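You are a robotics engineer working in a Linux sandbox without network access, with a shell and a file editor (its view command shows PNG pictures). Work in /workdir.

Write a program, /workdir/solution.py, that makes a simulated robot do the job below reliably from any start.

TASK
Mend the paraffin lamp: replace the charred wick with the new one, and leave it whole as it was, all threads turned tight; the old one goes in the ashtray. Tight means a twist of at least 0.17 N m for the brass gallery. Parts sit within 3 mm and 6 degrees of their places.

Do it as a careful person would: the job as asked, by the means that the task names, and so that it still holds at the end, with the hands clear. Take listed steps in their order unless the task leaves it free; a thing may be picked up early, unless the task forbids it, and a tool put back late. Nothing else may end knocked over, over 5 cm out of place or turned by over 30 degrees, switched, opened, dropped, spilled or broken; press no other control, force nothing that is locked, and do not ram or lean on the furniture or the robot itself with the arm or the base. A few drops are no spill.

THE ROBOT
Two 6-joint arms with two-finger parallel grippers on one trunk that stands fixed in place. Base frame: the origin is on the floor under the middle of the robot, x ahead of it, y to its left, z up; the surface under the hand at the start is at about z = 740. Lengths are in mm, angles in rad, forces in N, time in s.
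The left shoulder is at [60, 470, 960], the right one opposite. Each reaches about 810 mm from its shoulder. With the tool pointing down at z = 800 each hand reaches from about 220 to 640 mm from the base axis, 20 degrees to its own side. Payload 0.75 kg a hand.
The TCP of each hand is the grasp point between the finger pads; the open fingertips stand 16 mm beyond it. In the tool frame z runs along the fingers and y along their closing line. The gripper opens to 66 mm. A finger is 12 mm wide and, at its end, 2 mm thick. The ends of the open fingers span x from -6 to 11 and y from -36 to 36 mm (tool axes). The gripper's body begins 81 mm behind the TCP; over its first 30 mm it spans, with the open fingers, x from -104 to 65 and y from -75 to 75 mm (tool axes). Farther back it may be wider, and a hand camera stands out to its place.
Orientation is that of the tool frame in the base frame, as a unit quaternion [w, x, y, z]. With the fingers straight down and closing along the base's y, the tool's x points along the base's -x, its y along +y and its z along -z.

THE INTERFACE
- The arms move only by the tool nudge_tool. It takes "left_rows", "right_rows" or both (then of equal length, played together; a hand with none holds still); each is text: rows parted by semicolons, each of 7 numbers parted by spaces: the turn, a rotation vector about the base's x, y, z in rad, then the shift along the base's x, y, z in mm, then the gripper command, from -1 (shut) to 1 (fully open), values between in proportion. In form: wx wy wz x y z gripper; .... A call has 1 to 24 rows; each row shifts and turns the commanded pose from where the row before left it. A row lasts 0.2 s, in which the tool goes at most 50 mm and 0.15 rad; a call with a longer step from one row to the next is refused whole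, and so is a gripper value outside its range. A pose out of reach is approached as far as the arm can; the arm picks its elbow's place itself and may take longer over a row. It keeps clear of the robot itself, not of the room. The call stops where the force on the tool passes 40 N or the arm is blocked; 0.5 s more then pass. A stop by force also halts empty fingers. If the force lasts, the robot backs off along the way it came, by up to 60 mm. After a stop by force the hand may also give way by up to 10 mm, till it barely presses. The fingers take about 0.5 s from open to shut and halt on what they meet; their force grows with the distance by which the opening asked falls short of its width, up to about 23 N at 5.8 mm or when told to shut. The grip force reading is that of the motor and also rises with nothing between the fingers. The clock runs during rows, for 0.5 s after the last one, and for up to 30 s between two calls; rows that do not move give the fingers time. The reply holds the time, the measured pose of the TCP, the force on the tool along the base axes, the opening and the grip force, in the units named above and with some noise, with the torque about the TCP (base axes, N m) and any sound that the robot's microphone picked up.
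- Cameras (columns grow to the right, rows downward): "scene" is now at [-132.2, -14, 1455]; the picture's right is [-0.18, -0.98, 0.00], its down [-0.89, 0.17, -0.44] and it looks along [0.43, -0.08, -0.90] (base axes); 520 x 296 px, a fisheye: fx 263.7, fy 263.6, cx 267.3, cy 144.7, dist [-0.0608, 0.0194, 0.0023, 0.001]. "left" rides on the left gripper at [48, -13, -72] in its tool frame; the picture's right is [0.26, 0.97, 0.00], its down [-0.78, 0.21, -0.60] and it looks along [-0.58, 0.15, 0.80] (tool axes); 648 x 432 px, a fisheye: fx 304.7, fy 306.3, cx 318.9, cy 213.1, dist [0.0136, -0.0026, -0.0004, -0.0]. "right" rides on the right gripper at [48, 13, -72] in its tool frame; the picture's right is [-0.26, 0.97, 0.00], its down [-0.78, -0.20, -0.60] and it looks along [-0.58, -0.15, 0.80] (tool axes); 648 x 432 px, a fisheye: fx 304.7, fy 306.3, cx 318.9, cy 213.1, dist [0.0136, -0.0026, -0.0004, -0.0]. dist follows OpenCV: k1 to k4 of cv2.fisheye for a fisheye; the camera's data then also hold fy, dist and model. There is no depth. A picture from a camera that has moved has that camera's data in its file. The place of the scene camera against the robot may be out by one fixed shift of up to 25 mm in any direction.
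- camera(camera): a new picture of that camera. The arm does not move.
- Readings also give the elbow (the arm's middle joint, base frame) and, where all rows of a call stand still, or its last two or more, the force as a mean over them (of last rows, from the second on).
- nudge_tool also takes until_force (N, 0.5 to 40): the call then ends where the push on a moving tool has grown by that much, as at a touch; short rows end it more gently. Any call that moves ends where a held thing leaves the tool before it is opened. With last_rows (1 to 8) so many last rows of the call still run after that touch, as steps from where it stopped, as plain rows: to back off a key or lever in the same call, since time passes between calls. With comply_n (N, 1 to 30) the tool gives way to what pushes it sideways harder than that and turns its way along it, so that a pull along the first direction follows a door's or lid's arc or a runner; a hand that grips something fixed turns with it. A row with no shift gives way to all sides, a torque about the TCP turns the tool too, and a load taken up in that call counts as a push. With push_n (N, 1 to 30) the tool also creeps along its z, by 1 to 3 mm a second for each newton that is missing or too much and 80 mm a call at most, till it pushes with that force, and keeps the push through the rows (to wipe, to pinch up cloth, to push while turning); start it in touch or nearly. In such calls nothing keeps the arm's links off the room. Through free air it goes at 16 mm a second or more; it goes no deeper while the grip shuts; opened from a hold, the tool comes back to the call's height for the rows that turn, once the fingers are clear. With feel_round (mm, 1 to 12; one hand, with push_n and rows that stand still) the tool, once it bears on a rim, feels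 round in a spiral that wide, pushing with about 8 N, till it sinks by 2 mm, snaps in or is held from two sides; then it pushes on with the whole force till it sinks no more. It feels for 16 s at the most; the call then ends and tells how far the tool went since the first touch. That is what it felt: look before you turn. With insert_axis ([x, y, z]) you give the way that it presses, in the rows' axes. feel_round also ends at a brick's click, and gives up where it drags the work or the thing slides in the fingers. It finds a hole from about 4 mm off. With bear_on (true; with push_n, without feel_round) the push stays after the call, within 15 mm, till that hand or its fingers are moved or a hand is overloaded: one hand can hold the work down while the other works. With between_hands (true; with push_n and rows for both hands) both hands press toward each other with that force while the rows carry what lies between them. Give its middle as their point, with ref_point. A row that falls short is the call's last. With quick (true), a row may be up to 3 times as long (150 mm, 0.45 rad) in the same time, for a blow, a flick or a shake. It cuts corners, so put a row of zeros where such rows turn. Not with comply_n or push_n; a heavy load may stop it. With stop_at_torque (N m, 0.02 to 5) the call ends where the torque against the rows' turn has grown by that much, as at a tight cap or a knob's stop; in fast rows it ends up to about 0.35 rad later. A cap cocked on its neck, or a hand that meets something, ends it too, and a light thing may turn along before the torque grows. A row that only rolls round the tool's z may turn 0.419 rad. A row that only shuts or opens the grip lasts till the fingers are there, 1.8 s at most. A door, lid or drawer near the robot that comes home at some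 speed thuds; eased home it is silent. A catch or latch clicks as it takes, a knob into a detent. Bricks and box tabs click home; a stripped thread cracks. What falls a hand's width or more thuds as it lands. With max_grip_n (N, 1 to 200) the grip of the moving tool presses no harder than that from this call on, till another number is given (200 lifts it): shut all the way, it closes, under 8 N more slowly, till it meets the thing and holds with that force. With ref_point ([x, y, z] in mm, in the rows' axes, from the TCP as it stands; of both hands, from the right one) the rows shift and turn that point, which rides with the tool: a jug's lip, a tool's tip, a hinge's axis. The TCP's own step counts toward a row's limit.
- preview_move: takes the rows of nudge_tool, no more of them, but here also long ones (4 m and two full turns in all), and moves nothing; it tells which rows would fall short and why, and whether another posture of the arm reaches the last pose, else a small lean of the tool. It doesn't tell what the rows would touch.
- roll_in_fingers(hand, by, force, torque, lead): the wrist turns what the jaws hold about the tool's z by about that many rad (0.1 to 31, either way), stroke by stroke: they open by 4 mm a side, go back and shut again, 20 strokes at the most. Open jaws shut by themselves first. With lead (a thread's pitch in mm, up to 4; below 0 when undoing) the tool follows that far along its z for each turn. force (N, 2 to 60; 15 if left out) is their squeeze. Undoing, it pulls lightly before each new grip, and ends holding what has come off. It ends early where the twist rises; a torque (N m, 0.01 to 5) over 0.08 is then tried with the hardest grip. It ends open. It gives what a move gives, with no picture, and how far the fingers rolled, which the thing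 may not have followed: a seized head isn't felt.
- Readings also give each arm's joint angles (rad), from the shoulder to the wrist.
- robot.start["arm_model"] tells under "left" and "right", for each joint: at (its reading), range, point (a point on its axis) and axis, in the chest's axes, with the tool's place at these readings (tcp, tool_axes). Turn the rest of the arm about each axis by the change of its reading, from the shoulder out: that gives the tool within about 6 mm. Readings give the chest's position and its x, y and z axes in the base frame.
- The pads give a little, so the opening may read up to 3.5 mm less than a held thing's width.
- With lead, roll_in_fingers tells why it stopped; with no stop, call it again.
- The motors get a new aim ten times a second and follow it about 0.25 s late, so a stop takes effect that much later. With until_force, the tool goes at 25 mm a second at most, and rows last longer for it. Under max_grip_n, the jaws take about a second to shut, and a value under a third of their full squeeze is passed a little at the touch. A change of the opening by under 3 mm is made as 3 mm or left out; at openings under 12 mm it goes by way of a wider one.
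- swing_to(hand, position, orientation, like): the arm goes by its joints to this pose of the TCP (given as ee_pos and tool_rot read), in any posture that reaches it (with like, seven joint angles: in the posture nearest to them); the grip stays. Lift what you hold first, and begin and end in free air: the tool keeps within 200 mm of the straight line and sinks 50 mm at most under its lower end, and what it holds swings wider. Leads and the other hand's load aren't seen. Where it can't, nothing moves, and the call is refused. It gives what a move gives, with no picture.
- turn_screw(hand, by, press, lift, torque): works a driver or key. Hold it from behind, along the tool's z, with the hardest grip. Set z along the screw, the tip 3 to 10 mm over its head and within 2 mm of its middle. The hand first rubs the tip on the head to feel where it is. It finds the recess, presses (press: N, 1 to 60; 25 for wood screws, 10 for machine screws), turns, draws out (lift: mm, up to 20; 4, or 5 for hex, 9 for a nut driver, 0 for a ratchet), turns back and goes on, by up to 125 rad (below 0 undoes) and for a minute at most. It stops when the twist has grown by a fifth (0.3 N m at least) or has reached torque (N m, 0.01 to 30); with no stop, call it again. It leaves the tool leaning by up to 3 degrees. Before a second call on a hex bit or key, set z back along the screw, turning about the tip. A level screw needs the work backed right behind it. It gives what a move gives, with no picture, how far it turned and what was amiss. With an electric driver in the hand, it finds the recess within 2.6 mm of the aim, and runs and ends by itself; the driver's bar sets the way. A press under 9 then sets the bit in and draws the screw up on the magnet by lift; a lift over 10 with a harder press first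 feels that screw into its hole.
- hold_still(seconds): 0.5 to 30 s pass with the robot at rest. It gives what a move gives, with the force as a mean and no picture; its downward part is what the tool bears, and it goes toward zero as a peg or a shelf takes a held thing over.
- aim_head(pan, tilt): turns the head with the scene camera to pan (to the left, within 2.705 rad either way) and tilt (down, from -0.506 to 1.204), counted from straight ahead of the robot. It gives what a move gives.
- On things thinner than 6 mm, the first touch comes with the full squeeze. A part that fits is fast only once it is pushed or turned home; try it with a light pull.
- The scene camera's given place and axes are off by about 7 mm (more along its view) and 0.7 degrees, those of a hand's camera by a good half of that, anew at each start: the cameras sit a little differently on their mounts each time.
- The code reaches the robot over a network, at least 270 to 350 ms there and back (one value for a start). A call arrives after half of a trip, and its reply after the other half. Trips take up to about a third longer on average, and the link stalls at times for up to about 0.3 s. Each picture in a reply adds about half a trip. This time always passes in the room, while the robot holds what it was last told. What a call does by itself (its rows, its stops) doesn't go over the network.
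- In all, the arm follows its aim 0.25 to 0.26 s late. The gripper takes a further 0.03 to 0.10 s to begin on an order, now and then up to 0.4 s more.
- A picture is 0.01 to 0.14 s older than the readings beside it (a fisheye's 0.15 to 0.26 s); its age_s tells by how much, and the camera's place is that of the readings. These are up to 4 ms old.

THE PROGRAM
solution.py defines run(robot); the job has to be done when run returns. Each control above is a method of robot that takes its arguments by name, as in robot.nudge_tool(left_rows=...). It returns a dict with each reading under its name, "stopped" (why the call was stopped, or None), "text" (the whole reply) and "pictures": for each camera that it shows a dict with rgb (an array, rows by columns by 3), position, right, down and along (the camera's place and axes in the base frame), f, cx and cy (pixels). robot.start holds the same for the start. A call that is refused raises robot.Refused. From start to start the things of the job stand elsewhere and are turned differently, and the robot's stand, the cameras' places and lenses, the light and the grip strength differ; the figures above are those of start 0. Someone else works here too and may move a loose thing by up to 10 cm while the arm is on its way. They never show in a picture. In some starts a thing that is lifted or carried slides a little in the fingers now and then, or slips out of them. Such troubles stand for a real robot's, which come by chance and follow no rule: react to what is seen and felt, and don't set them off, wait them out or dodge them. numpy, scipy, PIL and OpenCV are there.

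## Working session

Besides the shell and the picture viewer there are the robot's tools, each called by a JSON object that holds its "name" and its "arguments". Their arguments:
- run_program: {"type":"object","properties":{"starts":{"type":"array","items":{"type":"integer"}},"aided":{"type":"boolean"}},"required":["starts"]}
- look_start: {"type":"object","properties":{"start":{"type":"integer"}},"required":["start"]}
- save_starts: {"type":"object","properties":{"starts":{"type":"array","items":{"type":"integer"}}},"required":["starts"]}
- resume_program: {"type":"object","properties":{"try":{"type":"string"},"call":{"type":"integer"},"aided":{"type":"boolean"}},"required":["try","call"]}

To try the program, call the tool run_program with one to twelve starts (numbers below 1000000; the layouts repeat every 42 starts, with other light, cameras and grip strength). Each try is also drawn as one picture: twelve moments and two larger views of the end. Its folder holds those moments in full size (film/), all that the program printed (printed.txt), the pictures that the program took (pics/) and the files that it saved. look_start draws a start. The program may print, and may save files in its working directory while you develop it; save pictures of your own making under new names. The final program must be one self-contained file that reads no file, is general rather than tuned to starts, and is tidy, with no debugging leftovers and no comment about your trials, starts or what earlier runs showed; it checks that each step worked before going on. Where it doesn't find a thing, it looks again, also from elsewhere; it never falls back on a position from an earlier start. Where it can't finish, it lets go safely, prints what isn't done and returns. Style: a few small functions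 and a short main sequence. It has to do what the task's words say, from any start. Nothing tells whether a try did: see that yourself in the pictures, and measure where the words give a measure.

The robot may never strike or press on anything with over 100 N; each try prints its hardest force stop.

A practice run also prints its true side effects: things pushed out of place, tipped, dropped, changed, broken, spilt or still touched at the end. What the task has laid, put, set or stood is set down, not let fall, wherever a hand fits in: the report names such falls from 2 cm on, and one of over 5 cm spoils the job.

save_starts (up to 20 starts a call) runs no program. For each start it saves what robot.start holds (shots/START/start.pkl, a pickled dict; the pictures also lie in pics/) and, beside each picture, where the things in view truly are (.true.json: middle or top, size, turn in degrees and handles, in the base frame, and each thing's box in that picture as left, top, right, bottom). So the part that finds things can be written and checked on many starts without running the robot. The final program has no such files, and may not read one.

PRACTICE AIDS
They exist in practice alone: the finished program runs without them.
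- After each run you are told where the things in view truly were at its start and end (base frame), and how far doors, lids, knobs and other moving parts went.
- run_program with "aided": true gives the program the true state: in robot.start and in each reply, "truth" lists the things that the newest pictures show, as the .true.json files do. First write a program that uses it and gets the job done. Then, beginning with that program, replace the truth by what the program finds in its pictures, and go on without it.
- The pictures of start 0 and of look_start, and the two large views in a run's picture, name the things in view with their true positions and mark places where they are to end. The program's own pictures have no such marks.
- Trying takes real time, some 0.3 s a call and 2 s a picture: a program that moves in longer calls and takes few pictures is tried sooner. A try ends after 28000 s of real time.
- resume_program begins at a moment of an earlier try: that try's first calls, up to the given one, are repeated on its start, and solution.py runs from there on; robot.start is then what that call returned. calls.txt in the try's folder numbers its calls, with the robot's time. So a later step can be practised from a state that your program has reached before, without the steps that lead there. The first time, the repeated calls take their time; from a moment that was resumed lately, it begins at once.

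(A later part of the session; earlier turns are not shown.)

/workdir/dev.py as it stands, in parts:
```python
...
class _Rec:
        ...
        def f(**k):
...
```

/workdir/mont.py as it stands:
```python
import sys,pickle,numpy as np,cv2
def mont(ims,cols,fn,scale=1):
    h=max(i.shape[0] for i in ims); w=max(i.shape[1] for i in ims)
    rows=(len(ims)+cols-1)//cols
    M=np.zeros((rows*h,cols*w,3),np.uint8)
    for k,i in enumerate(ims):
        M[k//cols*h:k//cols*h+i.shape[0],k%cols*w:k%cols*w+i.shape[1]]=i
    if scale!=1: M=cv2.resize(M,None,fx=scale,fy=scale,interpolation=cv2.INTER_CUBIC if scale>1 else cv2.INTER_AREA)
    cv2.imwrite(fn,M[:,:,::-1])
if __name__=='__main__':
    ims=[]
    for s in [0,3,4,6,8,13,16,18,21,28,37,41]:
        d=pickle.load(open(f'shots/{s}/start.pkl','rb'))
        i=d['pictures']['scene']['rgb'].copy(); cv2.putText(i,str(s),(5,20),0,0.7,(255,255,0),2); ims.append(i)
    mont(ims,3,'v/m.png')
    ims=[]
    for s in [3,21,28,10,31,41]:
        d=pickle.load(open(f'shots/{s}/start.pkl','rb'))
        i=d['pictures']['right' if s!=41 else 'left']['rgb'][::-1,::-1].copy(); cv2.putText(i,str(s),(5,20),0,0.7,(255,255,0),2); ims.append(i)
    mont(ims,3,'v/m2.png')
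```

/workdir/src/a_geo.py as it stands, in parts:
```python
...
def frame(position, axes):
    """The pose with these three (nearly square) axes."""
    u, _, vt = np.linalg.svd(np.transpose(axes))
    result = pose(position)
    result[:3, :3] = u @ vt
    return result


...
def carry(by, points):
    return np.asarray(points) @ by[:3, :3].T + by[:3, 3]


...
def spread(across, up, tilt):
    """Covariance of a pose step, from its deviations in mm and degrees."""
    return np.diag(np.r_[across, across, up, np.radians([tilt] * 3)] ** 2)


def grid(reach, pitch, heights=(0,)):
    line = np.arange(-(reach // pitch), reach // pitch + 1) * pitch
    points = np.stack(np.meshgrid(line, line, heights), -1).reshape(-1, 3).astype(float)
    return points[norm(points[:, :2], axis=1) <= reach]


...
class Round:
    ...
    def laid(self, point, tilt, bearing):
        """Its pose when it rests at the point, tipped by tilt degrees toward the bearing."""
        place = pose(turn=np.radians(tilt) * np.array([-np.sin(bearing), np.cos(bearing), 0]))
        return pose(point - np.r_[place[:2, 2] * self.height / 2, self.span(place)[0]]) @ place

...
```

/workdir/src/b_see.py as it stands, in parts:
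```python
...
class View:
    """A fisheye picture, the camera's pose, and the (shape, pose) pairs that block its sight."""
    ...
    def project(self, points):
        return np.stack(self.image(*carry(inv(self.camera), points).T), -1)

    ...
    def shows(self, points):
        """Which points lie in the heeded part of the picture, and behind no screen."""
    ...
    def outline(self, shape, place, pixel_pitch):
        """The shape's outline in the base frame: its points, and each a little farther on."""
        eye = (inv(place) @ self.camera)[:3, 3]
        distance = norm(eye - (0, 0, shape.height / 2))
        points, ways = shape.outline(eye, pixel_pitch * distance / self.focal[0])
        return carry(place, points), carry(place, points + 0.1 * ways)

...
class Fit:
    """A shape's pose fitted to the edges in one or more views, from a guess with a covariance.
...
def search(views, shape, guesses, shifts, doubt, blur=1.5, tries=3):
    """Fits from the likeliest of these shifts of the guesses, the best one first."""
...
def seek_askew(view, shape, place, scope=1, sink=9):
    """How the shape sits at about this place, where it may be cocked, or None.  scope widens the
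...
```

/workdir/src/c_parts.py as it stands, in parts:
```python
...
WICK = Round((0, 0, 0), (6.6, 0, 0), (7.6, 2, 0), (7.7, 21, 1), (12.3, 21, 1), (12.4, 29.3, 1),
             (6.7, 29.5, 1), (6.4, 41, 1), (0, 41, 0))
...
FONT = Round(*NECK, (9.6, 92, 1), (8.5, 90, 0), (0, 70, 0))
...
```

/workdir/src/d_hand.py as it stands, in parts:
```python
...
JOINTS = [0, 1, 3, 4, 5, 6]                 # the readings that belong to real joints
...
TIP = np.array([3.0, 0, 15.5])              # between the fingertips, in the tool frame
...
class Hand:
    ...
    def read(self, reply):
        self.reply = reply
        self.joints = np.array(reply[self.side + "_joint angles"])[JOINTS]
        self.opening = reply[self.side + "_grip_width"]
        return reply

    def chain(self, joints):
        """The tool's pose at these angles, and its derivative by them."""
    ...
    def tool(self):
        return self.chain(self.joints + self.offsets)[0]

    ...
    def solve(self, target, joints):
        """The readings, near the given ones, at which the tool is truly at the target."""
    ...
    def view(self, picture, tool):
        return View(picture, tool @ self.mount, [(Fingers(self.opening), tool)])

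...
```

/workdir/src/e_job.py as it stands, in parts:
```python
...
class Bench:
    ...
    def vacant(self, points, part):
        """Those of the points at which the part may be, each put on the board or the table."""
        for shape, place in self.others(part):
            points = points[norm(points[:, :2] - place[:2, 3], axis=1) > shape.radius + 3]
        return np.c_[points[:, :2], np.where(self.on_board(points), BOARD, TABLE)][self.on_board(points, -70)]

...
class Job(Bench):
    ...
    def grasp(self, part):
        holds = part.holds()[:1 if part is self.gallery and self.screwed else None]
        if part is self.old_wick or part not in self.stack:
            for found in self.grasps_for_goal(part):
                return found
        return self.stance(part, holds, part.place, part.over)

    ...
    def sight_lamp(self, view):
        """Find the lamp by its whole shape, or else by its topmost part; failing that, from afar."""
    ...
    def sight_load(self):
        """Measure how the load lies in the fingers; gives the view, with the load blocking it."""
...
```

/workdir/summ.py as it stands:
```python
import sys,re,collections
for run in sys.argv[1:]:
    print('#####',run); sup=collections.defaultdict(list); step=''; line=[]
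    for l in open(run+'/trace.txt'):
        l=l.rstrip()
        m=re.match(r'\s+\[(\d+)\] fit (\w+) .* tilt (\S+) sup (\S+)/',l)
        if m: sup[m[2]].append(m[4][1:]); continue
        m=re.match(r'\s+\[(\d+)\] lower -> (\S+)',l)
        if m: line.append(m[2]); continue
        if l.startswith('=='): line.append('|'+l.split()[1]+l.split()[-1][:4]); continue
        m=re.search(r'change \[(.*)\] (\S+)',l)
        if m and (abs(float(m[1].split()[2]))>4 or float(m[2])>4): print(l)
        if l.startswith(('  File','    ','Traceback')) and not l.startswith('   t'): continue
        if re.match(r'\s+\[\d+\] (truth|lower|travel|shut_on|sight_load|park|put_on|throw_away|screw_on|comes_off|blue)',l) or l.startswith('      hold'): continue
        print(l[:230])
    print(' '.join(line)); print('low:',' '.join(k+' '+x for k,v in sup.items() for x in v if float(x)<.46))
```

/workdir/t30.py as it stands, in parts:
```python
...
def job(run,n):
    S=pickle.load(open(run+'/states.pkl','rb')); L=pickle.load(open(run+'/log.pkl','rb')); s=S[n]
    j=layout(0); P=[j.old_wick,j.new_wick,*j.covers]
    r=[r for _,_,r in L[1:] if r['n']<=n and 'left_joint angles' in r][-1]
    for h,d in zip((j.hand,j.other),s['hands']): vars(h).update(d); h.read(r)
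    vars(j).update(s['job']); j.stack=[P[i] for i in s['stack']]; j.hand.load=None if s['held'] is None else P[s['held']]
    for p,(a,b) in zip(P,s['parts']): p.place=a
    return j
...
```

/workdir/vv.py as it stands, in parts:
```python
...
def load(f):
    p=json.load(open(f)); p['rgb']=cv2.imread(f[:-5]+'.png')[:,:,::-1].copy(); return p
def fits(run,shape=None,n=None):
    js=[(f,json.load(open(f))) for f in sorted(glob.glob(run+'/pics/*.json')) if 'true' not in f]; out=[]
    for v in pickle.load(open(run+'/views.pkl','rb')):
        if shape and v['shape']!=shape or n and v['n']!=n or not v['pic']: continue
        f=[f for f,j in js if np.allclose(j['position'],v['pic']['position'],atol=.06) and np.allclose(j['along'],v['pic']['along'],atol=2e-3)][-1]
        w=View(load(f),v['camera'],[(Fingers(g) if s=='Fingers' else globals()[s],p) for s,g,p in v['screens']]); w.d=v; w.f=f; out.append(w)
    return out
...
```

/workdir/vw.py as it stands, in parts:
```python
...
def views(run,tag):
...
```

```bash
cd /workdir; python summ.py runs/032_start105 | cut -c1-220; grep -n "step 6" runs/032_start105/trace.txt; awk '/step 6/,/step 7/' runs/032_start105/trace.txt | grep -v "lower \[" | cut -c1-200 | head -60; cat t30.py
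```

```text
##### runs/032_start105
cal left off [0. 0. 0. 0. 0. 0.] mount [ 3.9  5.3 -3.6  0.  -0.  -0.1] lamp [426.3 129.  749.2] n 4 cost 2.3
   [25] straddle foot [427.2 130.1 932. ] z [ 11.4 -10.3 -55.2] j6 0.000 w 65.9 F [-3.3, 2.1, 0.1] T [0.05, -0.01, 0.02]
   [52] straddle foot [426.2 129.5 936.5] z [  6.7  -6.6 -56.5] j6 0.002 w 65.9 F [0.0, 0.0, 0.6] T [-0.1, -0.06, -0.01]
   [80] straddle foot [425.1 131.6 847. ] z [  0.5  -0.6 -57.3] j6 -0.007 w 65.9 F [0.3, -1.7, -0.3] T [0.01, 0.09, 0.04]
   [98] !! nudge_tool stopped=stopped in row 7 (left hand): the held thing left the tool; the commanded pose is now the measured one ['stopped in row 7 (left hand): the held thing left the tool; the commanded pose is now
the left hand was stopped in row 7 (left hand): the held thing left the tool; the commanded pose is now the measured one
   [100] MISHAP t=184
   [104] recover foot [388.8 165.4 963.8] z [ -0.   -0.  -57.3] j6 0.003 w 65.9 F [11.0, -9.3, 0.7] T [-0.08, -0.04, -0.07]
   [117] straddle foot [424.  131.8 851.4] z [ -0.9  -0.7 -57.3] j6 -0.007 w 65.9 F [-0.2, 0.5, 0.3] T [-0.12, 0.03, -0.07]
   [143] straddle foot [425.8 128.9 849.9] z [  3.5  -3.4 -57.1] j6 0.000 w 65.6 F [-1.6, 0.7, 0.4] T [-0.09, 0.01, 0.02]
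   [172] straddle foot [427.2 127.8 847.4] z [ 12.2 -10.3 -55. ] j6 0.016 w 41.9 F [-0.6, -0.6, 0.0] T [0.01, 0.11, 0.03]
the left hand can't get at [ 328. -111.  793.]
   [197] straddle foot [301.4  39.6 775.8] z [  5.8 -11.  -55.9] j6 -0.005 w 41.9 F [-1.5, 1.5, -0.3] T [-0.01, -0.09, 0.05]
the left hand can't get at [ 327. -112.  793.]
   [224] straddle foot [300.2  39.4 775.1] z [  7.  -13.2 -55.3] j6 0.000 w 41.9 F [-0.1, 1.0, 0.6] T [-0.11, 0.02, 0.03]
the left hand can't get at [ 326. -110.  793.]
   [252] straddle foot [299.3  40.8 774.4] z [  7.3 -12.7 -55.4] j6 -0.003 w 41.9 F [-2.6, 3.7, 1.6] T [0.06, 0.09, 0.0]
the left hand can't get at [ 325. -111.  793.]
   [278] straddle foot [298.4  40.4 774.9] z [  6.5 -10.4 -56. ] j6 0.007 w 41.9 F [-4.4, 7.9, 0.5] T [-0.14, -0.04, -0.07]
the left hand can't get at [ 327. -112.  793.]
   [305] straddle foot [299.4  40.2 775.4] z [  7.6 -13.  -55.3] j6 0.010 w 41.9 F [-2.2, 4.6, 1.0] T [-0.05, -0.05, -0.05]
   [336] straddle foot [413.7 -24.6 774.8] z [ 11.8  -8.7 -55.4] j6 0.377 w 41.9 F [-6.4, 10.2, 1.8] T [0.02, 0.1, 0.0]
   [369] straddle foot [481.7 294.  758.1] z [  4.7  -1.9 -57.1] j6 0.003 w 65.9 F [-0.6, -0.1, 0.5] T [0.04, 0.13, 0.01]
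   [401] straddle foot [327.4 315.6 769.9] z [  0.2  -0.7 -57.3] j6 0.012 w 65.9 F [-1.3, 2.8, -1.4] T [-0.06, -0.05, -0.03]
   [419] !! nudge_tool stopped=stopped in row 4 (left hand): it sank and bears again, or is held from two sides; the commanded pose is now the measured one ['the left tool went since the first touch: [-1.9, 3.0, -11.0]',
   [419] feel_in foot [425.9 129.6 831. ] z [  1.2  -1.2 -57.3] j6 0.000 w 49.6 F [0.6, -0.6, -0.7] T [0.07, -0.01, -0.12]
   [432] straddle foot [422.7 132.7 851. ] z [  1.2  -1.2 -57.3] j6 0.005 w 65.6 F [-2.4, 2.5, -0.7] T [-0.12, -0.01, 0.04]
   twists turned 12.6 0.14 0.15 0.13 0.12 0.15 0.14 0.12 0.17 0.15 0.15 0.09 0.11 0.12 0.10 0.16 0.20 0.15 0.20 0.21 0.16 0.18 0.14 0.11 0.11 0.17 0.43 0.39
   [483] straddle foot [498.7 464.  839.8] z [ 10.5  -0.4 -56.3] j6 0.000 w 65.6 F [1.8, 1.2, 0.1] T [-0.06, 0.13, -0.06]
   [515] straddle foot [338.6 454.3 796.7] z [ 14.7  -1.1 -55.4] j6 -0.002 w 65.9 F [-1.8, -0.1, -1.6] T [0.01, -0.09, 0.19]
real time 1160 cpu 45 sim 827
|[0]get_ |[14]shad -0.4 0.6 |[41]chim -1.2 1.2 |[68]gall -0.1 0.6 1.5 |[132]cone -0.1 0.7 |[159]wick 0.4 1.1 0.3 1.9 -0.3 0.9 0.2 1.0 0.6 1.3 0.8 1.6 |[323]wick -1.3 -0.2 |[358]cone -0.3 -0.8 |[388]gall -0.5 11.6 0.6 |[4
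low: 
217:== [159] t=271 step 6 attempt charred wick
== [159] t=271 step 6 attempt charred wick
   [160] travel foot [330.5  84.9 919.4] z [ -0.1  -0.  -57.3] j6 -0.003 w 65.9 F [-1.6, 2.0, -1.0] T [-0.09, 0.02, 0.02]
   [161] fit WICK at [414.1 -26.6 747.7] d=[ 27.  -49.4   1.1] tilt 0.5 sup 0.70/0.68 n 75 (0.5s)
   [162] travel foot [330.4 -13.7 915.9] z [ -0.2   0.2 -57.3] j6 -0.002 w 65.9 F [-6.8, 9.8, -2.5] T [-0.04, -0.1, -0.03]
   [163] blue [ 333.3 -132.   749. ]
   [164] travel foot [423.3 128.8 883.2] z [ 11.3 -10.1 -55.3] j6 0.019 w 41.9 F [-3.5, 4.2, -1.3] T [-0.14, -0.04, -0.02]
   [165] fit WITH_WICK at [425.7 129.2 751.6] d=[-0.4 -0.3  1. ] tilt 0.2 sup 0.66/0.00 n 527 (0.5s)
   [165] travel foot [423.3 128.8 883.2] z [ 11.3 -10.1 -55.3] j6 0.019 w 41.9 F [-3.5, 4.2, -1.3] T [-0.14, -0.04, -0.02]
   [172] lower -> 0.4 foot [427.2 127.8 847.4] z [ 12.2 -10.3 -55. ] j6 0.016 w 41.9 F [-0.6, -0.6, 0.0] T [0.01, 0.11, 0.03]
   [172] straddle foot [427.2 127.8 847.4] z [ 12.2 -10.3 -55. ] j6 0.016 w 41.9 F [-0.6, -0.6, 0.0] T [0.01, 0.11, 0.03]
      [173] truth charred wick [419.0, 131.0, 841.0] yaw -92.0 tilt 0 foot 820.0
   [173] shut_on foot [427.2 127.8 847.4] z [ 12.2 -10.3 -55. ] j6 0.016 w 23.0 F [-0.4, 0.7, 0.4] T [-0.03, 0.08, 0.06]
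      [174] truth charred wick [420.0, 130.0, 869.0] yaw -92.0 tilt 1 foot 849.0
      [175] truth charred wick [319.0, -105.0, 812.0] yaw -110.0 tilt 0 foot 792.0
   [175] travel foot [ 325.8 -107.   796. ] z [  6.4 -13.3 -55.4] j6 0.007 w 23.0 F [5.5, -9.7, 0.8] T [0.06, 0.11, -0.05]
   [176] fit WICK at [ 325.5 -105.7  793.4] d=[-0.3  1.3 -2.6] tilt 1.5 sup 0.68/0.00 n 187 (0.2s)
   [176] sight_load foot [ 325.5 -105.7  793.4] z [  6.4 -13.3 -55.4] j6 0.007 w 23.0 F [5.5, -9.7, 0.8] T [0.06, 0.11, -0.05]
      hold [12.6  0.2 41.3] [-13.4  -0.4 -55.7] change [-1.3  0.2 -2.6] 1.6
   [176] blue [ 338.3 -133.   749. ]
the left hand can't get at [ 328. -111.  793.]
      [177] truth charred wick [290.0, 40.0, 797.0] yaw -105.0 tilt 2 foot 776.0
      [178] truth charred wick [295.0, 40.0, 790.0] yaw -104.0 tilt 2 foot 769.0
   [178] travel foot [300.2  40.4 772.3] z [  6.3 -11.8 -55.7] j6 0.003 w 23.0 F [-2.4, 3.3, -1.0] T [-0.07, -0.07, 0.09]
   [179] fit WICK at [300.4  40.6 769.9] d=[ 0.2  0.2 -2.4] tilt 1.0 sup 0.71/0.00 n 189 (0.2s)
   [179] sight_load foot [300.4  40.6 769.9] z [  6.3 -11.8 -55.7] j6 0.003 w 23.0 F [-2.4, 3.3, -1.0] T [-0.07, -0.07, 0.09]
      hold [13.2  0.5 43.7] [-14.1  -1.  -55.5] change [-0.   0.3 -2.5] 1.0
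   [179] travel foot [300.4  40.6 769.9] z [  6.3 -11.8 -55.7] j6 0.003 w 23.0 F [-2.4, 3.3, -1.0] T [-0.07, -0.07, 0.09]
      [180] truth charred wick [296.0, 39.0, 784.0] yaw -104.0 tilt 2 foot 763.0
      [181] truth charred wick [296.0, 38.0, 775.0] yaw -104.0 tilt 2 foot 754.0
      [182] truth charred wick [295.0, 40.0, 770.0] yaw -104.0 tilt 2 foot 749.0
   [186] lower -> 1.1 foot [300.8  39.8 750.2] z [  6.3 -11.9 -55.7] j6 -0.002 w 23.0 F [-1.1, 1.0, 1.9] T [-0.07, -0.04, 0.03]
      [187] truth charred wick [295.0, 41.0, 769.0] yaw -104.0 tilt 0 foot 749.0
   [189] fit WICK at [301.   40.7 750.6] d=[0.2 0.9 0.5] tilt 0.4 sup 0.73/0.00 n 162 (0.2s)
   [189] fit WICK at [301.1  40.6 750.8] d=[0.3 0.8 0.6] tilt 0.9 sup 0.73/0.49 n 160 (0.2s)
   [189] park foot [302.3  39.1 811.3] z [  6.1 -11.2 -55.9] j6 0.000 w 41.9 F [1.5, -2.1, -0.5] T [0.08, 0.05, 0.08]
   [189] travel foot [302.3  39.1 811.3] z [  6.1 -11.2 -55.9] j6 0.000 w 41.9 F [1.5, -2.1, -0.5] T [0.08, 0.05, 0.08]
   [190] fit WICK at [300.6  41.4 750.4] d=[-0.5  0.8 -0.4] tilt 0.2 sup 0.72/0.00 n 160 (0.1s)
   [190] travel foot [302.3  39.1 811.3] z [  6.1 -11.2 -55.9] j6 0.000 w 41.9 F [1.5, -2.1, -0.5] T [0.08, 0.05, 0.08]
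   [197] lower -> 0.3 foot [301.4  39.6 775.8] z [  5.8 -11.  -55.9] j6 -0.005 w 41.9 F [-1.5, 1.5, -0.3] T [-0.01, -0.09, 0.05]
   [197] straddle foot [301.4  39.6 775.8] z [  5.8 -11.  -55.9] j6 -0.005 w 41.9 F [-1.5, 1.5, -0.3] T [-0.01, -0.09, 0.05]
      [198] truth charred wick [294.0, 40.0, 770.0] yaw -104.0 tilt 0 foot 749.0
   [198] shut_on foot [300.8  39.4 775.3] z [  5.7 -11.1 -55.9] j6 -0.007 w 23.0 F [2.3, -4.0, -0.4] T [-0.04, -0.07, 0.05]
      [199] truth charred wick [294.0, 43.0, 793.0] yaw -104.0 tilt 1 foot 772.0
      [200] truth charred wick [323.0, -110.0, 817.0] yaw -109.0 tilt 3 foot 796.0
   [200] travel foot [ 328.  -110.9  799.6] z [  6.3 -13.8 -55.3] j6 0.005 w 23.0 F [-9.4, 18.1, -0.5] T [-0.1, 0.06, 0.02]
   [201] fit WICK at [ 329.2 -112.6  799.5] d=[ 1.1 -1.6 -0. ] tilt 4.1 sup 0.68/0.00 n 176 (0.2s)
   [201] sight_load foot [ 329.2 -112.6  799.5] z [  6.3 -13.8 -55.3] j6 0.005 w 23.0 F [-9.4, 18.1, -0.5] T [-0.1, 0.06, 0.02]
      hold [ 8.8  0.3 39.7] [-11.2  -0.7 -56.2] change [ 1.9  0.3 -0.1] 3.8
   [201] blue [ 337.3 -134.   749. ]
the left hand can't get at [ 327. -112.  793.]
      [202] truth charred wick [293.0, 40.0, 795.0] yaw -105.0 tilt 1 foot 775.0
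   [202] travel foot [299.   39.5 776.3] z [  5.  -10.3 -56.1] j6 -0.016 w 23.0 F [-0.7, -0.5, -0.3] T [0.12, 0.0, -0.13]
   [203] fit WICK at [299.   39.4 776.9] d=[-0.  -0.1  0.5] tilt 1.6 sup 0.65/0.00 n 179 (0.2s)
   [203] sight_load foot [299.   39.4 776.9] z [  5.  -10.3 -56.1] j6 -0.016 w 23.0 F [-0.7, -0.5, -0.3] T [0.12, 0.0, -0.13]
      hold [ 8.6  0.2 39.2] [ -9.9  -0.5 -56.4] change [ 0.1 -0.1  0.5] 1.3
   [203] travel foot [299.   39.4 776.9] z [  5.  -10.3 -56.1] j6 -0.016 w 23.0 F [-0.7, -0.5, -0.3] T [0.12, 0.0, -0.13]
      [204] truth charred wick [295.0, 39.0, 790.0] yaw -105.0 tilt 1 foot 770.0
      [205] truth charred wick [294.0, 41.0, 781.0] yaw -105.0 tilt 1 foot 760.0
      [206] truth charred wick [294.0, 41.0, 772.0] yaw -105.0 tilt 1 foot 752.0
      [207] truth charred wick [294.0, 41.0, 770.0] yaw -105.0 tilt 1 foot 749.0
from t19 import *
np.set_printoptions(precision=2,linewidth=200)
run='runs/027_start49'
S=pickle.load(open(run+'/states.pkl','rb')); L=pickle.load(open(run+'/log.pkl','rb'))
def job(run,n):
    S=pickle.load(open(run+'/states.pkl','rb')); L=pickle.load(open(run+'/log.pkl','rb')); s=S[n]
    j=layout(0); P=[j.old_wick,j.new_wick,*j.covers]
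    r=[r for _,_,r in L[1:] if r['n']<=n and 'left_joint angles' in r][-1]
    for h,d in zip((j.hand,j.other),s['hands']): vars(h).update(d); h.read(r)
    vars(j).update(s['job']); j.stack=[P[i] for i in s['stack']]; j.hand.load=None if s['held'] is None else P[s['held']]
    for p,(a,b) in zip(P,s['parts']): p.place=a
    return j
if __name__=='__main__':
    for n in sorted(S):
        j=job(run,n); h=j.hand; print(n,'cmd-read',step_between(h.chain(h.joints)[0],h.command)*[1,1,1,57,57,57])
    j=job(run,224); h=j.hand
    def play(steps):
        C=h.command
        for s in steps:
            C=moved(C,s); print(s*[1,1,1,57,57,57],'%.1f'%norm(s[:3]),C[:3,3],'%.1f'%norm(h.wrist(C)))
    h.play=play
    T=j.hover(j.new_wick,j.grasp(j.new_wick)[0]); print(T,h.posture(T),h.overreach(T)); h.fly(T,j.level())
```

```bash
cd /workdir; cat t19.py | head -30; cat runs/031_start105/pics/208_left.json; echo; cat > t43.py <<'P'
from t30 import *
import json,cv2
from vv import load
def viewof(j,f,opening=None):
    """view of a clean run's picture, with the calibration of job j"""
    h=j.hand; p=load(f); cam=frame(p['position'],[p[k] for k in ('right','down','along')])
    T=cam@inv(j.given); off=h.offsets; h.offsets=np.zeros(6)
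    best=None
    for q0 in [h.joints]+[r for r in j.seeds]:
        try: q=h.solve(T,q0)
        except Trouble: continue
        if best is None or norm(q[3:]*(1,0,1))<norm(best[3:]*(1,0,1)): best=q
        break
    h.offsets=off; h.joints=best
    if opening: h.opening=opening
    w=h.view(p,h.tool); w.f=f; return w
def prep(run,n):
    j=job(run,n); L=pickle.load(open(run+'/log.pkl','rb'))
    r=[r for a,k,r in L[1:] if a=='camera' and 'left' in r['pictures']][5]; p=r['pictures']['left']
    j.given=inv(j.hand.chain(np.array(r['left_joint angles'])[JOINTS])[0])@frame(p['position'],[p[k] for k in ('right','down','along')])
    j.seeds=[np.array(r['left_joint angles'])[JOINTS]]; return j
def show(w,shape,place,s=4,pad=30,tag=''):
    im=cv2.resize(w.rgb.astype(np.uint8),None,fx=s,fy=s,interpolation=cv2.INTER_CUBIC)
    P,_=w.outline(shape,place,3.); v=w.shows(P); U=w.project(P)
    for u,k in zip(U,v): cv2.circle(im,tuple(np.clip(np.round((u+.5)*s-.5),-999,9999).astype(int)),1,(0,0,255) if k else (255,0,255),-1)
    a=np.clip(U.min(0)-pad,0,w.size-30).astype(int)*s; b=np.clip(U.max(0)+pad,30,w.size).astype(int)*s; im=np.ascontiguousarray(im[a[1]:b[1],a[0]:b[0]][::-1,::-1])
    cv2.putText(im,tag,(2,14),0,.5,(0,0,0),3); cv2.putText(im,tag,(2,14),0,.5,(255,255,255),1); return im
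from mont import mont
if __name__=='__main__':
    S=pickle.load(open('runs/032_start105/states.pkl','rb')); print(sorted(S))
    j=prep('runs/032_start105',323); p=j.new_wick; ims=[]
    for n,op in ((201,42),(203,66),(205,66),(208,42)):
        w=viewof(j,'runs/031_start105/pics/%03d_left.json'%n,op)
        pts=j.vacant(np.array([440,-90,749.])+grid(120,2),p)
        B=np.linspace(0,2*np.pi,24,endpoint=False); G=[WICK.laid(pts.mean(0),76,b) for b in B]
        F=search([w],WICK,G,pts-pts.mean(0),spread(3,2,4),2,30); f=F[0]
        g=[x for x in F if x.place[:3,2]@f.place[:3,2]<0][:1]
        for x in [f]+g:
            print(n,x.place[:3,3],x.place[:3,2],'%.2f'%x.support,x.count); ims.append(show(w,WICK,x.place,5,20,'%d %.2f'%(n,x.support)))
    mont(ims,4,'v/a.png')
P
python t43.py
```

```text
import json,pickle,os,numpy as np,time,sys
for f in ('a_geo','b_see','c_parts','d_hand','e_job'): exec(open(f'src/{f}.py').read())
np.set_printoptions(precision=0,suppress=True)
class R: pass
X={4:{'wick':(566,103)},18:{'wick':(277,90),'ashtray':(330,-30)},28:{'wick':(516,3)},41:{'ashtray':(330,-30)},27:{'ashtray':(330,-30)}}
def layout(s,dx=0):
    T={}
    for c in ['scene','left','right']:
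        for t in json.load(open(f'shots/{s}/pics/000_{c}.true.json'))['things']: T[t['name']]=t.get('centre')
    T.update(X.get(s,{}))
    r=R(); r.start=pickle.load(open(f'shots/{s}/start.pkl','rb')); j=Job(r)
    P=lambda n: np.array([T[n][0]+dx,T[n][1],749.])
    j.site=P('lamp font'); j.set_lamp(pose(j.site)); j.new_wick.place=pose(P('wick')); j.ashtray=P('ashtray'); return j
if __name__=='__main__':
  for s in range(42):
    j=layout(s,float(sys.argv[1]) if len(sys.argv)>1 else 0); out=[]; t0=time.time(); w=j.new_wick.place[:2,3]-j.site[:2]
    def st(p,f,*a):
        try: t=f(*a)
        except Trouble as e: out.append(j.hand.side+' '+p.name[:4]+' FAIL'); return None
        if isinstance(t,tuple): t,j.hand.hold=t; j.hand.load=p
        b=np.arctan2(-t[0,1],t[1,1])-j.hand.bearing(t[:3,3]); l=np.degrees(np.arccos(-t[2,2]))
        if abs(b)>.1 or abs(l-p.leans[0])>1: out.append('%s %.0f/%.1f'%(p.name[:4],l,b))
        return True
    def swap(): j.hand,j.other=j.other,j.hand
    for p in reversed(j.covers):
        st(p,j.grasp,p); j.stack.remove(p); p.place=None; j.screwed=j.gallery in j.stack; q=j.bare_place(j.site+p.spot); st(p,j.setting,q); p.place=q
        if norm(q[:3,3]-j.site-p.spot)>1: out.append('%s spot %s'%(p.name[:4],q[:2,3]-j.site[:2]))
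    p=j.old_wick; st(p,j.grasp,p); j.stack=[]; p.place=None
    if not st(p,j.setting,raised(j.ashtray_floor(),45)) or not st(p,j.setting,j.ashtray_floor()):
        sp=j.bare_place(MIDDLE); out.append(sp[:3,3]); swap(); p.place=sp; st(p,j.grasp,p); p.place=None; st(p,j.setting,j.ashtray_floor()); swap()
{"position": [381.3, 6.7, 831.5], "right": [0.4298, 0.8776, -0.2121], "down": [0.3872, 0.0331, 0.9214], "along": [0.8157, -0.4782, -0.3256], "f": 304.7, "cx": 318.9, "cy": 213.1, "fy": 306.3, "dist": [0.0136, -0.0026, -0.0004, -0.0], "model": "fisheye", "age_s": 0.246}
[0, 14, 17, 27, 41, 44, 54, 68, 70, 98, 107, 119, 132, 135, 145, 159, 165, 176, 189, 190, 201, 215, 217, 228, 242, 244, 256, 270, 271, 282, 296, 298, 323, 326, 358, 361, 388, 391, 422, 473, 476, 505, 508]Traceback (most recent call last):
  File "/workdir/t43.py", line 31, in <module>
    j=prep('runs/032_start105',323); p=j.new_wick; ims=[]
  File "/workdir/t43.py", line 20, in prep
    j.given=inv(j.hand.chain(np.array(r['left_joint angles'])[JOINTS])[0])@frame(p['position'],[p[k] for k in ('right','down','along')])
                                      ~^^^^^^^^^^^^^^^^^^^^^
KeyError: 'left_joint angles'
```

```bash
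cd /workdir; python - <<'P'
s=open('t43.py').read()
s=s.replace("""    r=[r for a,k,r in L[1:] if a=='camera' and 'left' in r['pictures']][5]; p=r['pictures']['left']
""","""    i=[i for i,(a,k,r) in enumerate(L) if a=='camera' and 'left' in r['pictures']][5]; p=L[i][2]['pictures']['left']; r=L[i-1][2]
""")
open('t43.py','w').write(s)
P
python t43.py | tail -n +2
```

```text
201 [470.2 -77.4 756.6] [-0.7  0.7  0.3] 0.73 129
201 [440.6 -39.6 756.1] [ 0.5 -0.8  0.2] 0.36 137
203 [470.  -78.6 755.6] [-0.7  0.7  0.3] 0.74 75
203 [438.3 -48.  755.5] [ 0.7 -0.7  0.2] 0.47 87
205 [470.4 -79.1 755.5] [-0.7  0.7  0.3] 0.71 110
205 [ 392.3 -107.4  756.4] [1.  0.1 0.2] 0.49 93
208 [470.4 -77.7 757.7] [-0.7  0.7  0.3] 0.65 171
208 [436.8 -44.2 755.8] [ 0.7 -0.7  0.2] 0.36 183
```

View /workdir/v/a.png

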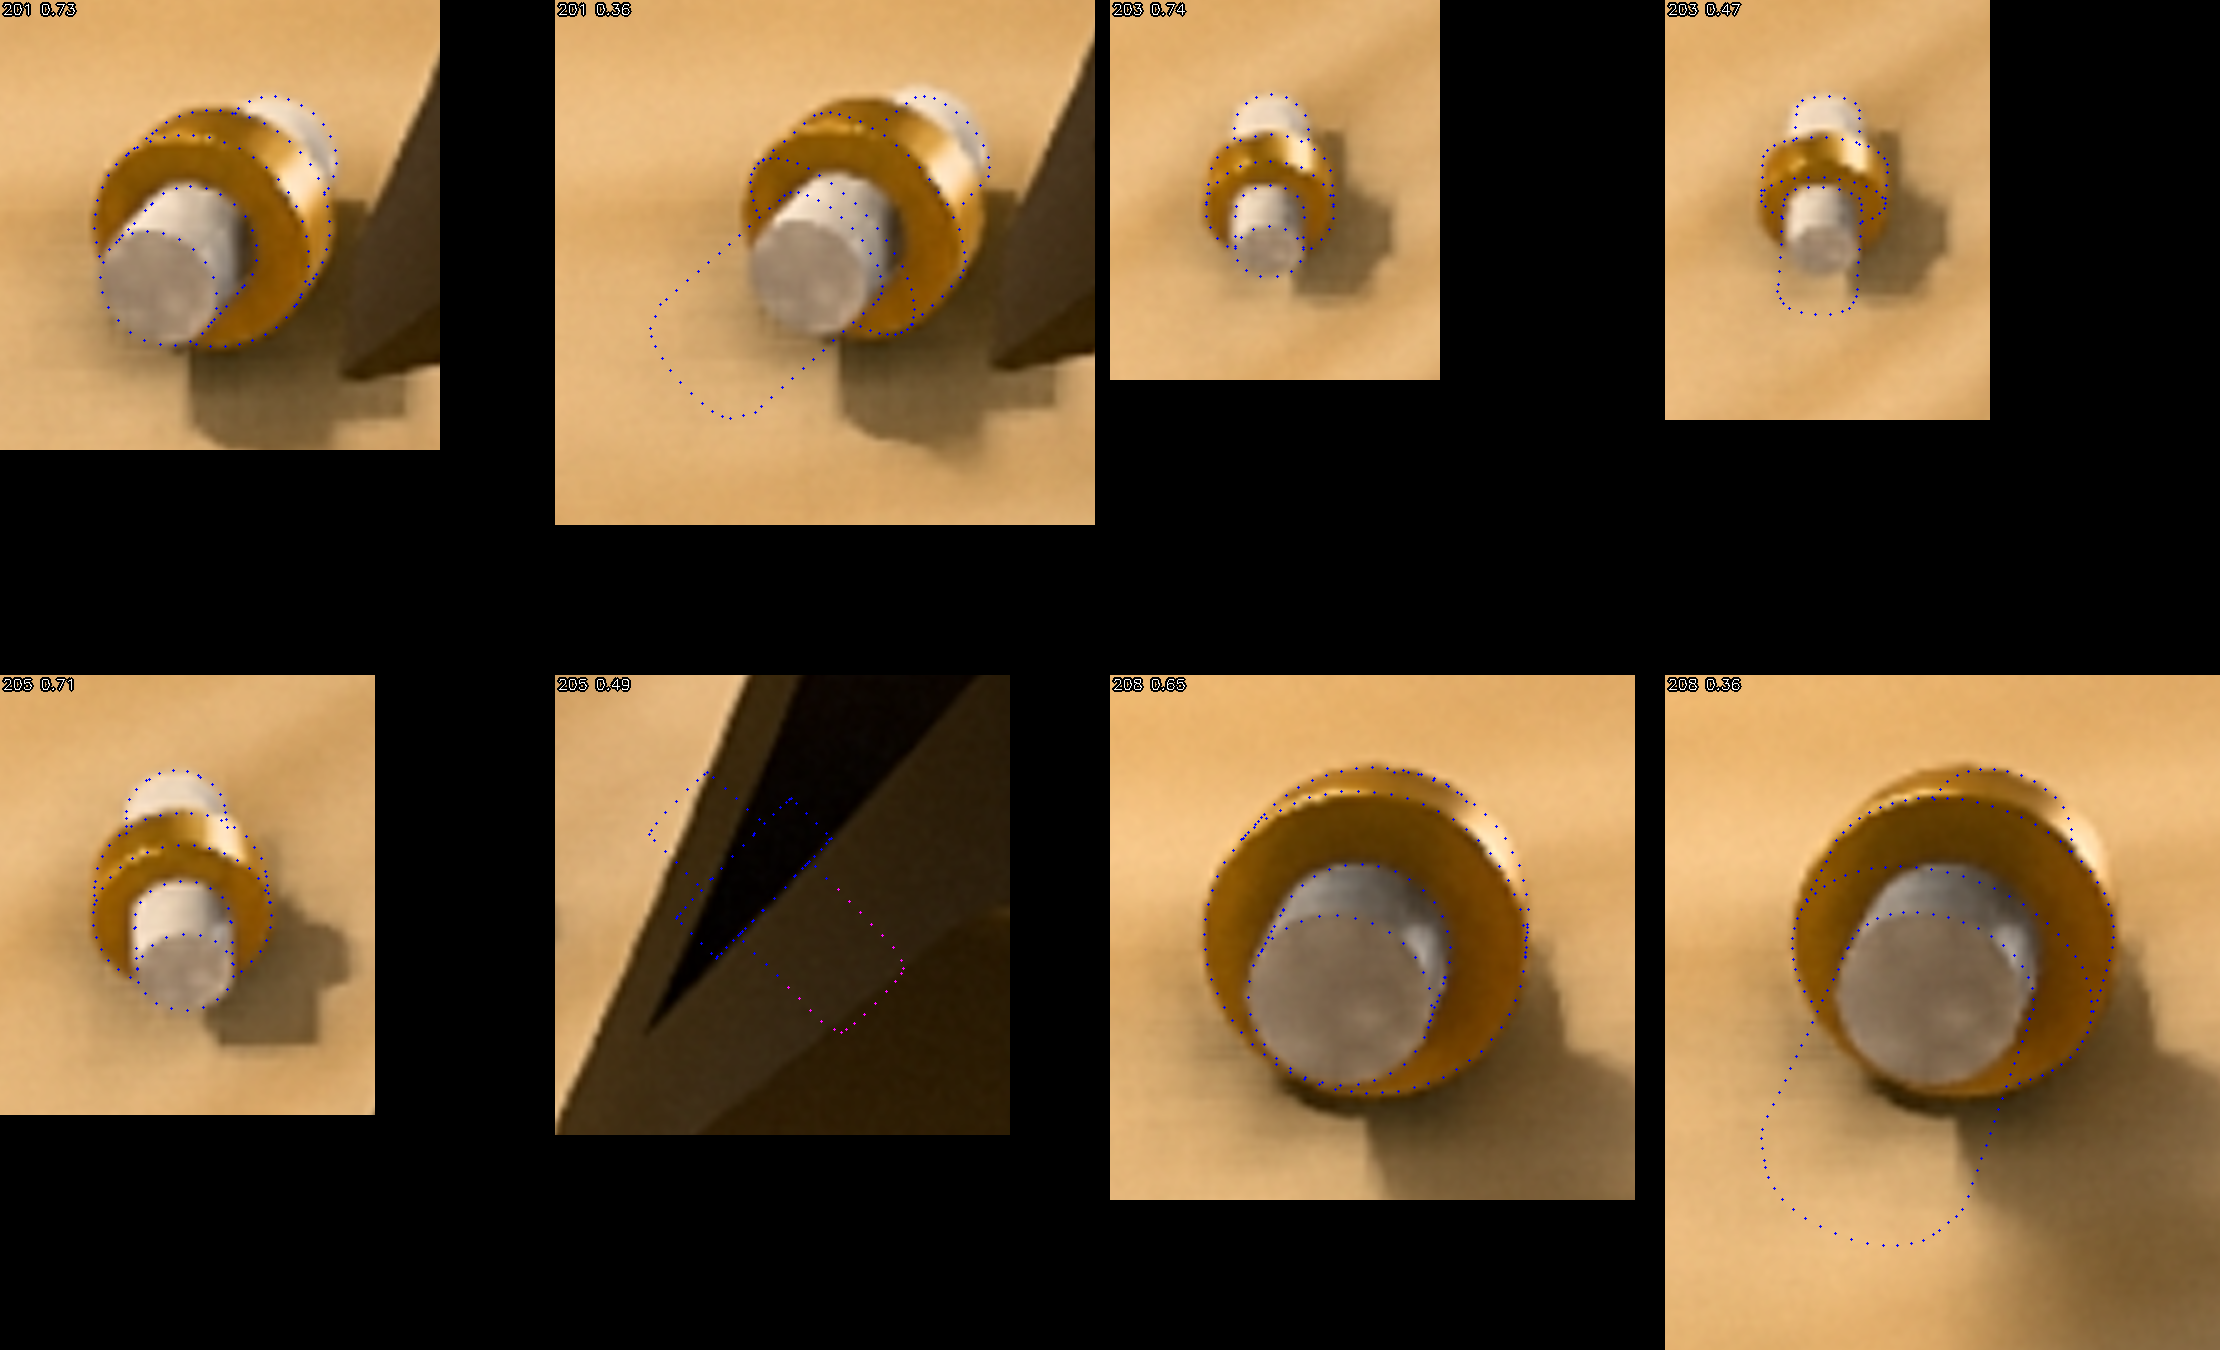

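```bash
cd /workdir; cat > t44.py <<'P'
from t43 import *
j=prep('runs/032_start105',323); p=j.new_wick; ims=[]; h=j.hand
w=viewof(j,'runs/031_start105/pics/208_left.json',42); p.place=seek_askew(w,WICK,WICK.laid(np.array([456,-63,749.]),76,2.36)); print(p.place)
T,hold=j.grasp(p); print('planned hold',hold[:3,3],hold[:3,2]*57.3, 'tip in part',carry(inv(hold),TIP), 'tool z',T[:3,2])
h.load,h.hold,p.place=p,hold,None
for n in (225,229,251,253,268,270,274,279,296,313,331,358,393,413):
    w=viewof(j,'runs/031_start105/pics/%03d_left.json'%n,23); h.look=lambda:w
    try: j.sight_load()
    except Trouble as e: print(e)
    P=h.tool@h.hold
    f=Fit([View(load(w.f),w.camera,w.screens[:1])],WICK,P,spread(3,3,3),1)
    try: j.sight_lamp(w)
    except Exception as e: print(e)
    print(n,'tip in part',carry(inv(h.hold),TIP),'axis',h.hold[:3,2]*57.3,'world',P[:3,3],P[:3,2]*57.3,'sup %.2f'%f.support,'lamp',j.lamp[:3,3])
    if n in (225,251,413): ims+= [show(w,WICK,P,5,25,str(n)),show(w,FONT,j.lamp,3,5,str(n))]
mont(ims,2,'v/a.png',.8)
P
python t44.py
```

```text
[[  0.6   0.4  -0.7 469.9]
 [  0.4   0.6   0.7 -77.6]
 [  0.7  -0.7   0.3 757.9]
 [  0.    0.    0.    1. ]]
planned hold [-18.6   0.   32.1] [ 40.5   0.  -40.5] tip in part [-3.5  0.  27. ] tool z [ 0.4 -0.3 -0.9]
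225 tip in part [-3.4  0.4 23.8] axis [ 33.2   0.3 -46.7] world [423.6 128.9 856.8] [ 0.2  0.5 57.3] sup 0.72 lamp [426.6 127.4 748.5]
229 tip in part [-3.4  0.4 23.8] axis [ 32.9   0.3 -46.9] world [425.7 128.3 852.1] [ 0.4 -0.1 57.3] sup 0.69 lamp [426.4 129.5 745.9]
251 tip in part [-3.4  0.5 23.7] axis [ 33.3   0.5 -46.6] world [426.9 130.4 845.6] [ 0.8  0.1 57.3] sup 0.74 lamp [426.8 130.  745.4]
253 tip in part [-3.4  0.5 23.5] axis [ 33.2   0.7 -46.7] world [427.8 130.7 849.4] [ 0.5 -0.2 57.3] sup 0.78 lamp [427.1 130.3 744.8]
268 tip in part [-2.8 -0.  23.6] axis [ 30.7  -0.6 -48.4] world [430.8 130.3 850.5] [-1.8 -2.7 57.2] sup 0.69 lamp [430.5 132.1 744.7]
270 tip in part [-3.6 -0.4 24.1] axis [ 33.   -1.7 -46.8] world [432.1 131.4 846.3] [-0.9  2.4 57.2] sup 0.73 lamp [429.5 131.8 745.5]
274 tip in part [-2.9 -0.  24.1] axis [ 31.3  -0.6 -48. ] world [429.3 132.  852.6] [ 1.7  1.5 57.3] sup 0.72 lamp [428.8 130.6 744. ]
279 tip in part [-3.7 -0.4 24.2] axis [ 33.1  -1.8 -46.8] world [427.7 127.5 847.6] [-1.3  2.2 57.2] sup 0.74 lamp [430.2 131.9 745. ]
296 tip in part [-3.4  0.3 23.7] axis [ 32.3   0.4 -47.3] world [427.7 131.6 849. ] [ 2.4 -1.2 57.2] sup 0.75 lamp [430.6 132.2 745. ]
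313 tip in part [-3.5  0.5 23.4] axis [ 32.6   1.  -47.1] world [431.7 133.7 852.1] [ 0.7  0.7 57.3] sup 0.78 lamp [430.5 131.7 744.7]
331 tip in part [-3.3  0.5 23.5] axis [ 31.1   1.2 -48.1] world [430.3 132.1 852.3] [ 0.1 -1.7 57.3] sup 0.68 lamp [431.2 132.  744.7]
358 tip in part [-2.9  0.2 23.7] axis [ 28.1   0.5 -49.9] world [430.7 132.8 847.3] [ 0.  -2.7 57.2] sup 0.75 lamp [431.4 130.7 745.6]
393 tip in part [-3.3  0.4 23.4] axis [ 30.5   1.  -48.5] world [433.4 131.4 849.5] [-0.3  3.4 57.2] sup 0.75 lamp [432.1 129.9 745.2]
413 tip in part [-3.3  0.3 26.8] axis [ 30.9   0.4 -48.2] world [431.9 131.2 844. ] [-0.3  0.2 57.3] sup 0.78 lamp [433.  131.  745.8]
```

View /workdir/v/a.png

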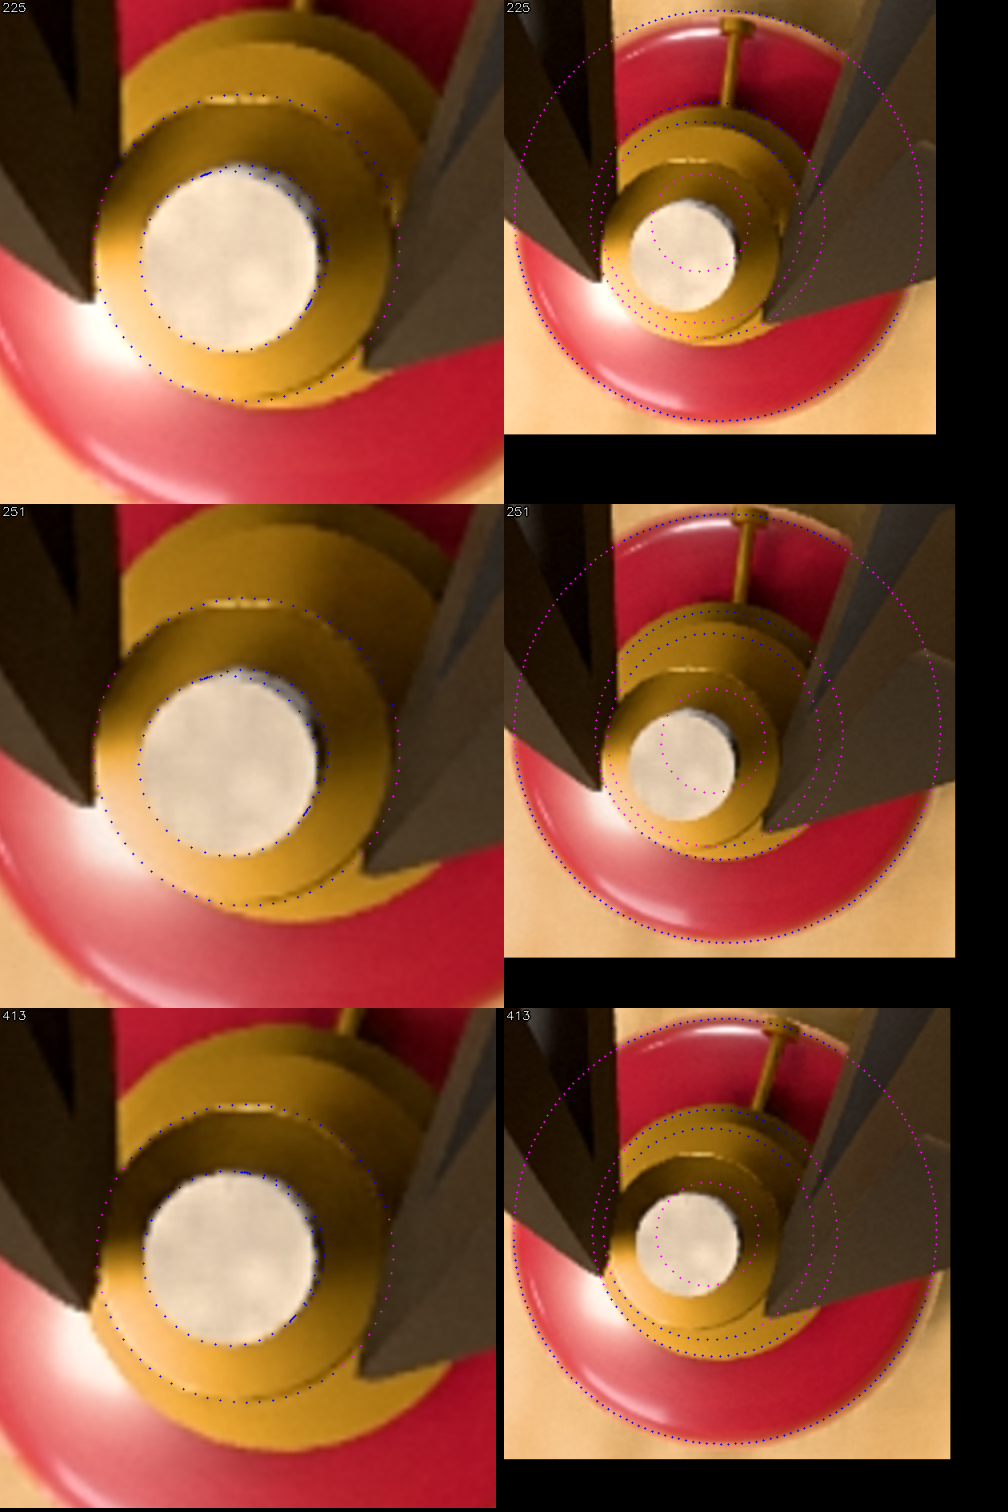

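```bash
cd /workdir; cat > t45.py <<'P'
import glob,pickle,numpy as np,collections
rows=collections.defaultdict(list)
for run in sorted(glob.glob('runs/02[4-9]_start*')+glob.glob('runs/03*_start*')):
    try: V=pickle.load(open(run+'/views.pkl','rb'))
    except Exception: continue
    for v in V:
        if v['shape'] in('FONT','WITH_WICK','WITH_CONE','WITH_GALLERY') and v['support']>.4 and v['pic']:
            c=v['camera']; d=v['place'][:3,3]+(0,0,92)-c[:3,3]; a=np.degrees(np.arccos(-d[2]/np.linalg.norm(d)))
            rows[v['shape'],int(a//8)*8].append(v['place'][2,3]-749)
for k in sorted(rows): r=np.array(rows[k]); print(k,len(r),'mean %.1f sd %.1f min %.1f max %.1f'%(r.mean(),r.std(),r.min(),r.max()))
P
python t45.py; ls *.py | tr '\n' ' '
```

```text
('FONT', 16) 1 mean 2.2 sd 0.0 min 2.2 max 2.2
('FONT', 24) 14 mean 1.1 sd 0.5 min 0.4 max 2.2
('FONT', 32) 21 mean -0.8 sd 3.0 min -8.1 max 2.7
('FONT', 40) 9 mean -3.8 sd 5.6 min -14.2 max 2.8
('FONT', 48) 11 mean -2.5 sd 6.4 min -12.6 max 5.1
('FONT', 56) 6 mean -3.4 sd 9.2 min -22.2 max 4.8
('FONT', 64) 1 mean 5.1 sd 0.0 min 5.1 max 5.1
('FONT', 72) 1 mean 22.6 sd 0.0 min 22.6 max 22.6
('WITH_CONE', 16) 72 mean 1.0 sd 0.9 min -1.1 max 2.8
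('WITH_CONE', 24) 35 mean 1.4 sd 0.8 min -0.3 max 3.3
('WITH_GALLERY', 0) 2 mean -4.0 sd 1.1 min -5.1 max -2.9
('WITH_GALLERY', 8) 38 mean 1.5 sd 0.7 min 0.1 max 3.2
('WITH_GALLERY', 16) 71 mean 1.0 sd 1.0 min -2.2 max 3.0
('WITH_GALLERY', 24) 3 mean 0.8 sd 1.0 min -0.7 max 1.7
('WITH_GALLERY', 40) 27 mean -1.5 sd 1.7 min -3.7 max 2.0
('WITH_WICK', 16) 22 mean 1.0 sd 0.8 min 0.0 max 3.4
('WITH_WICK', 24) 28 mean 1.0 sd 0.8 min -0.1 max 2.7
('WITH_WICK', 32) 12 mean 1.1 sd 0.8 min -0.5 max 2.6
('WITH_WICK', 40) 8 mean 0.8 sd 1.1 min -1.1 max 3.1
('WITH_WICK', 48) 3 mean -0.4 sd 1.7 min -2.6 max 1.4
('WITH_WICK', 56) 2 mean -3.3 sd 3.4 min -6.7 max 0.2
('WITH_WICK', 64) 1 mean 3.8 sd 0.0 min 3.8 max 3.8
ba.py dev.py e1.py e2.py e3.py e4.py e5.py e6.py e7.py e8.py e9.py ex.py fits.py geo.py lib0.py model0.py mont.py pf.py sh.py solution.py sor.py summ.py t1.py t10.py t11.py t12.py t13.py t14.py t15.py t16.py t17.py t18.py t19.py t2.py t20.py t21.py t22.py t23.py t24.py t25.py t26.py t27.py t28.py t3.py t30.py t31.py t32.py t33.py t34.py t35.py t36.py t37.py t38.py t39.py t4.py t40.py t41.py t42.py t43.py t44.py t45.py t5.py t6.py t7.py t8.py t9.py tab.py vv.py vw.py x1.py x2.py x3.py x4.py x5.py x6.py x8.py x9.py 
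```

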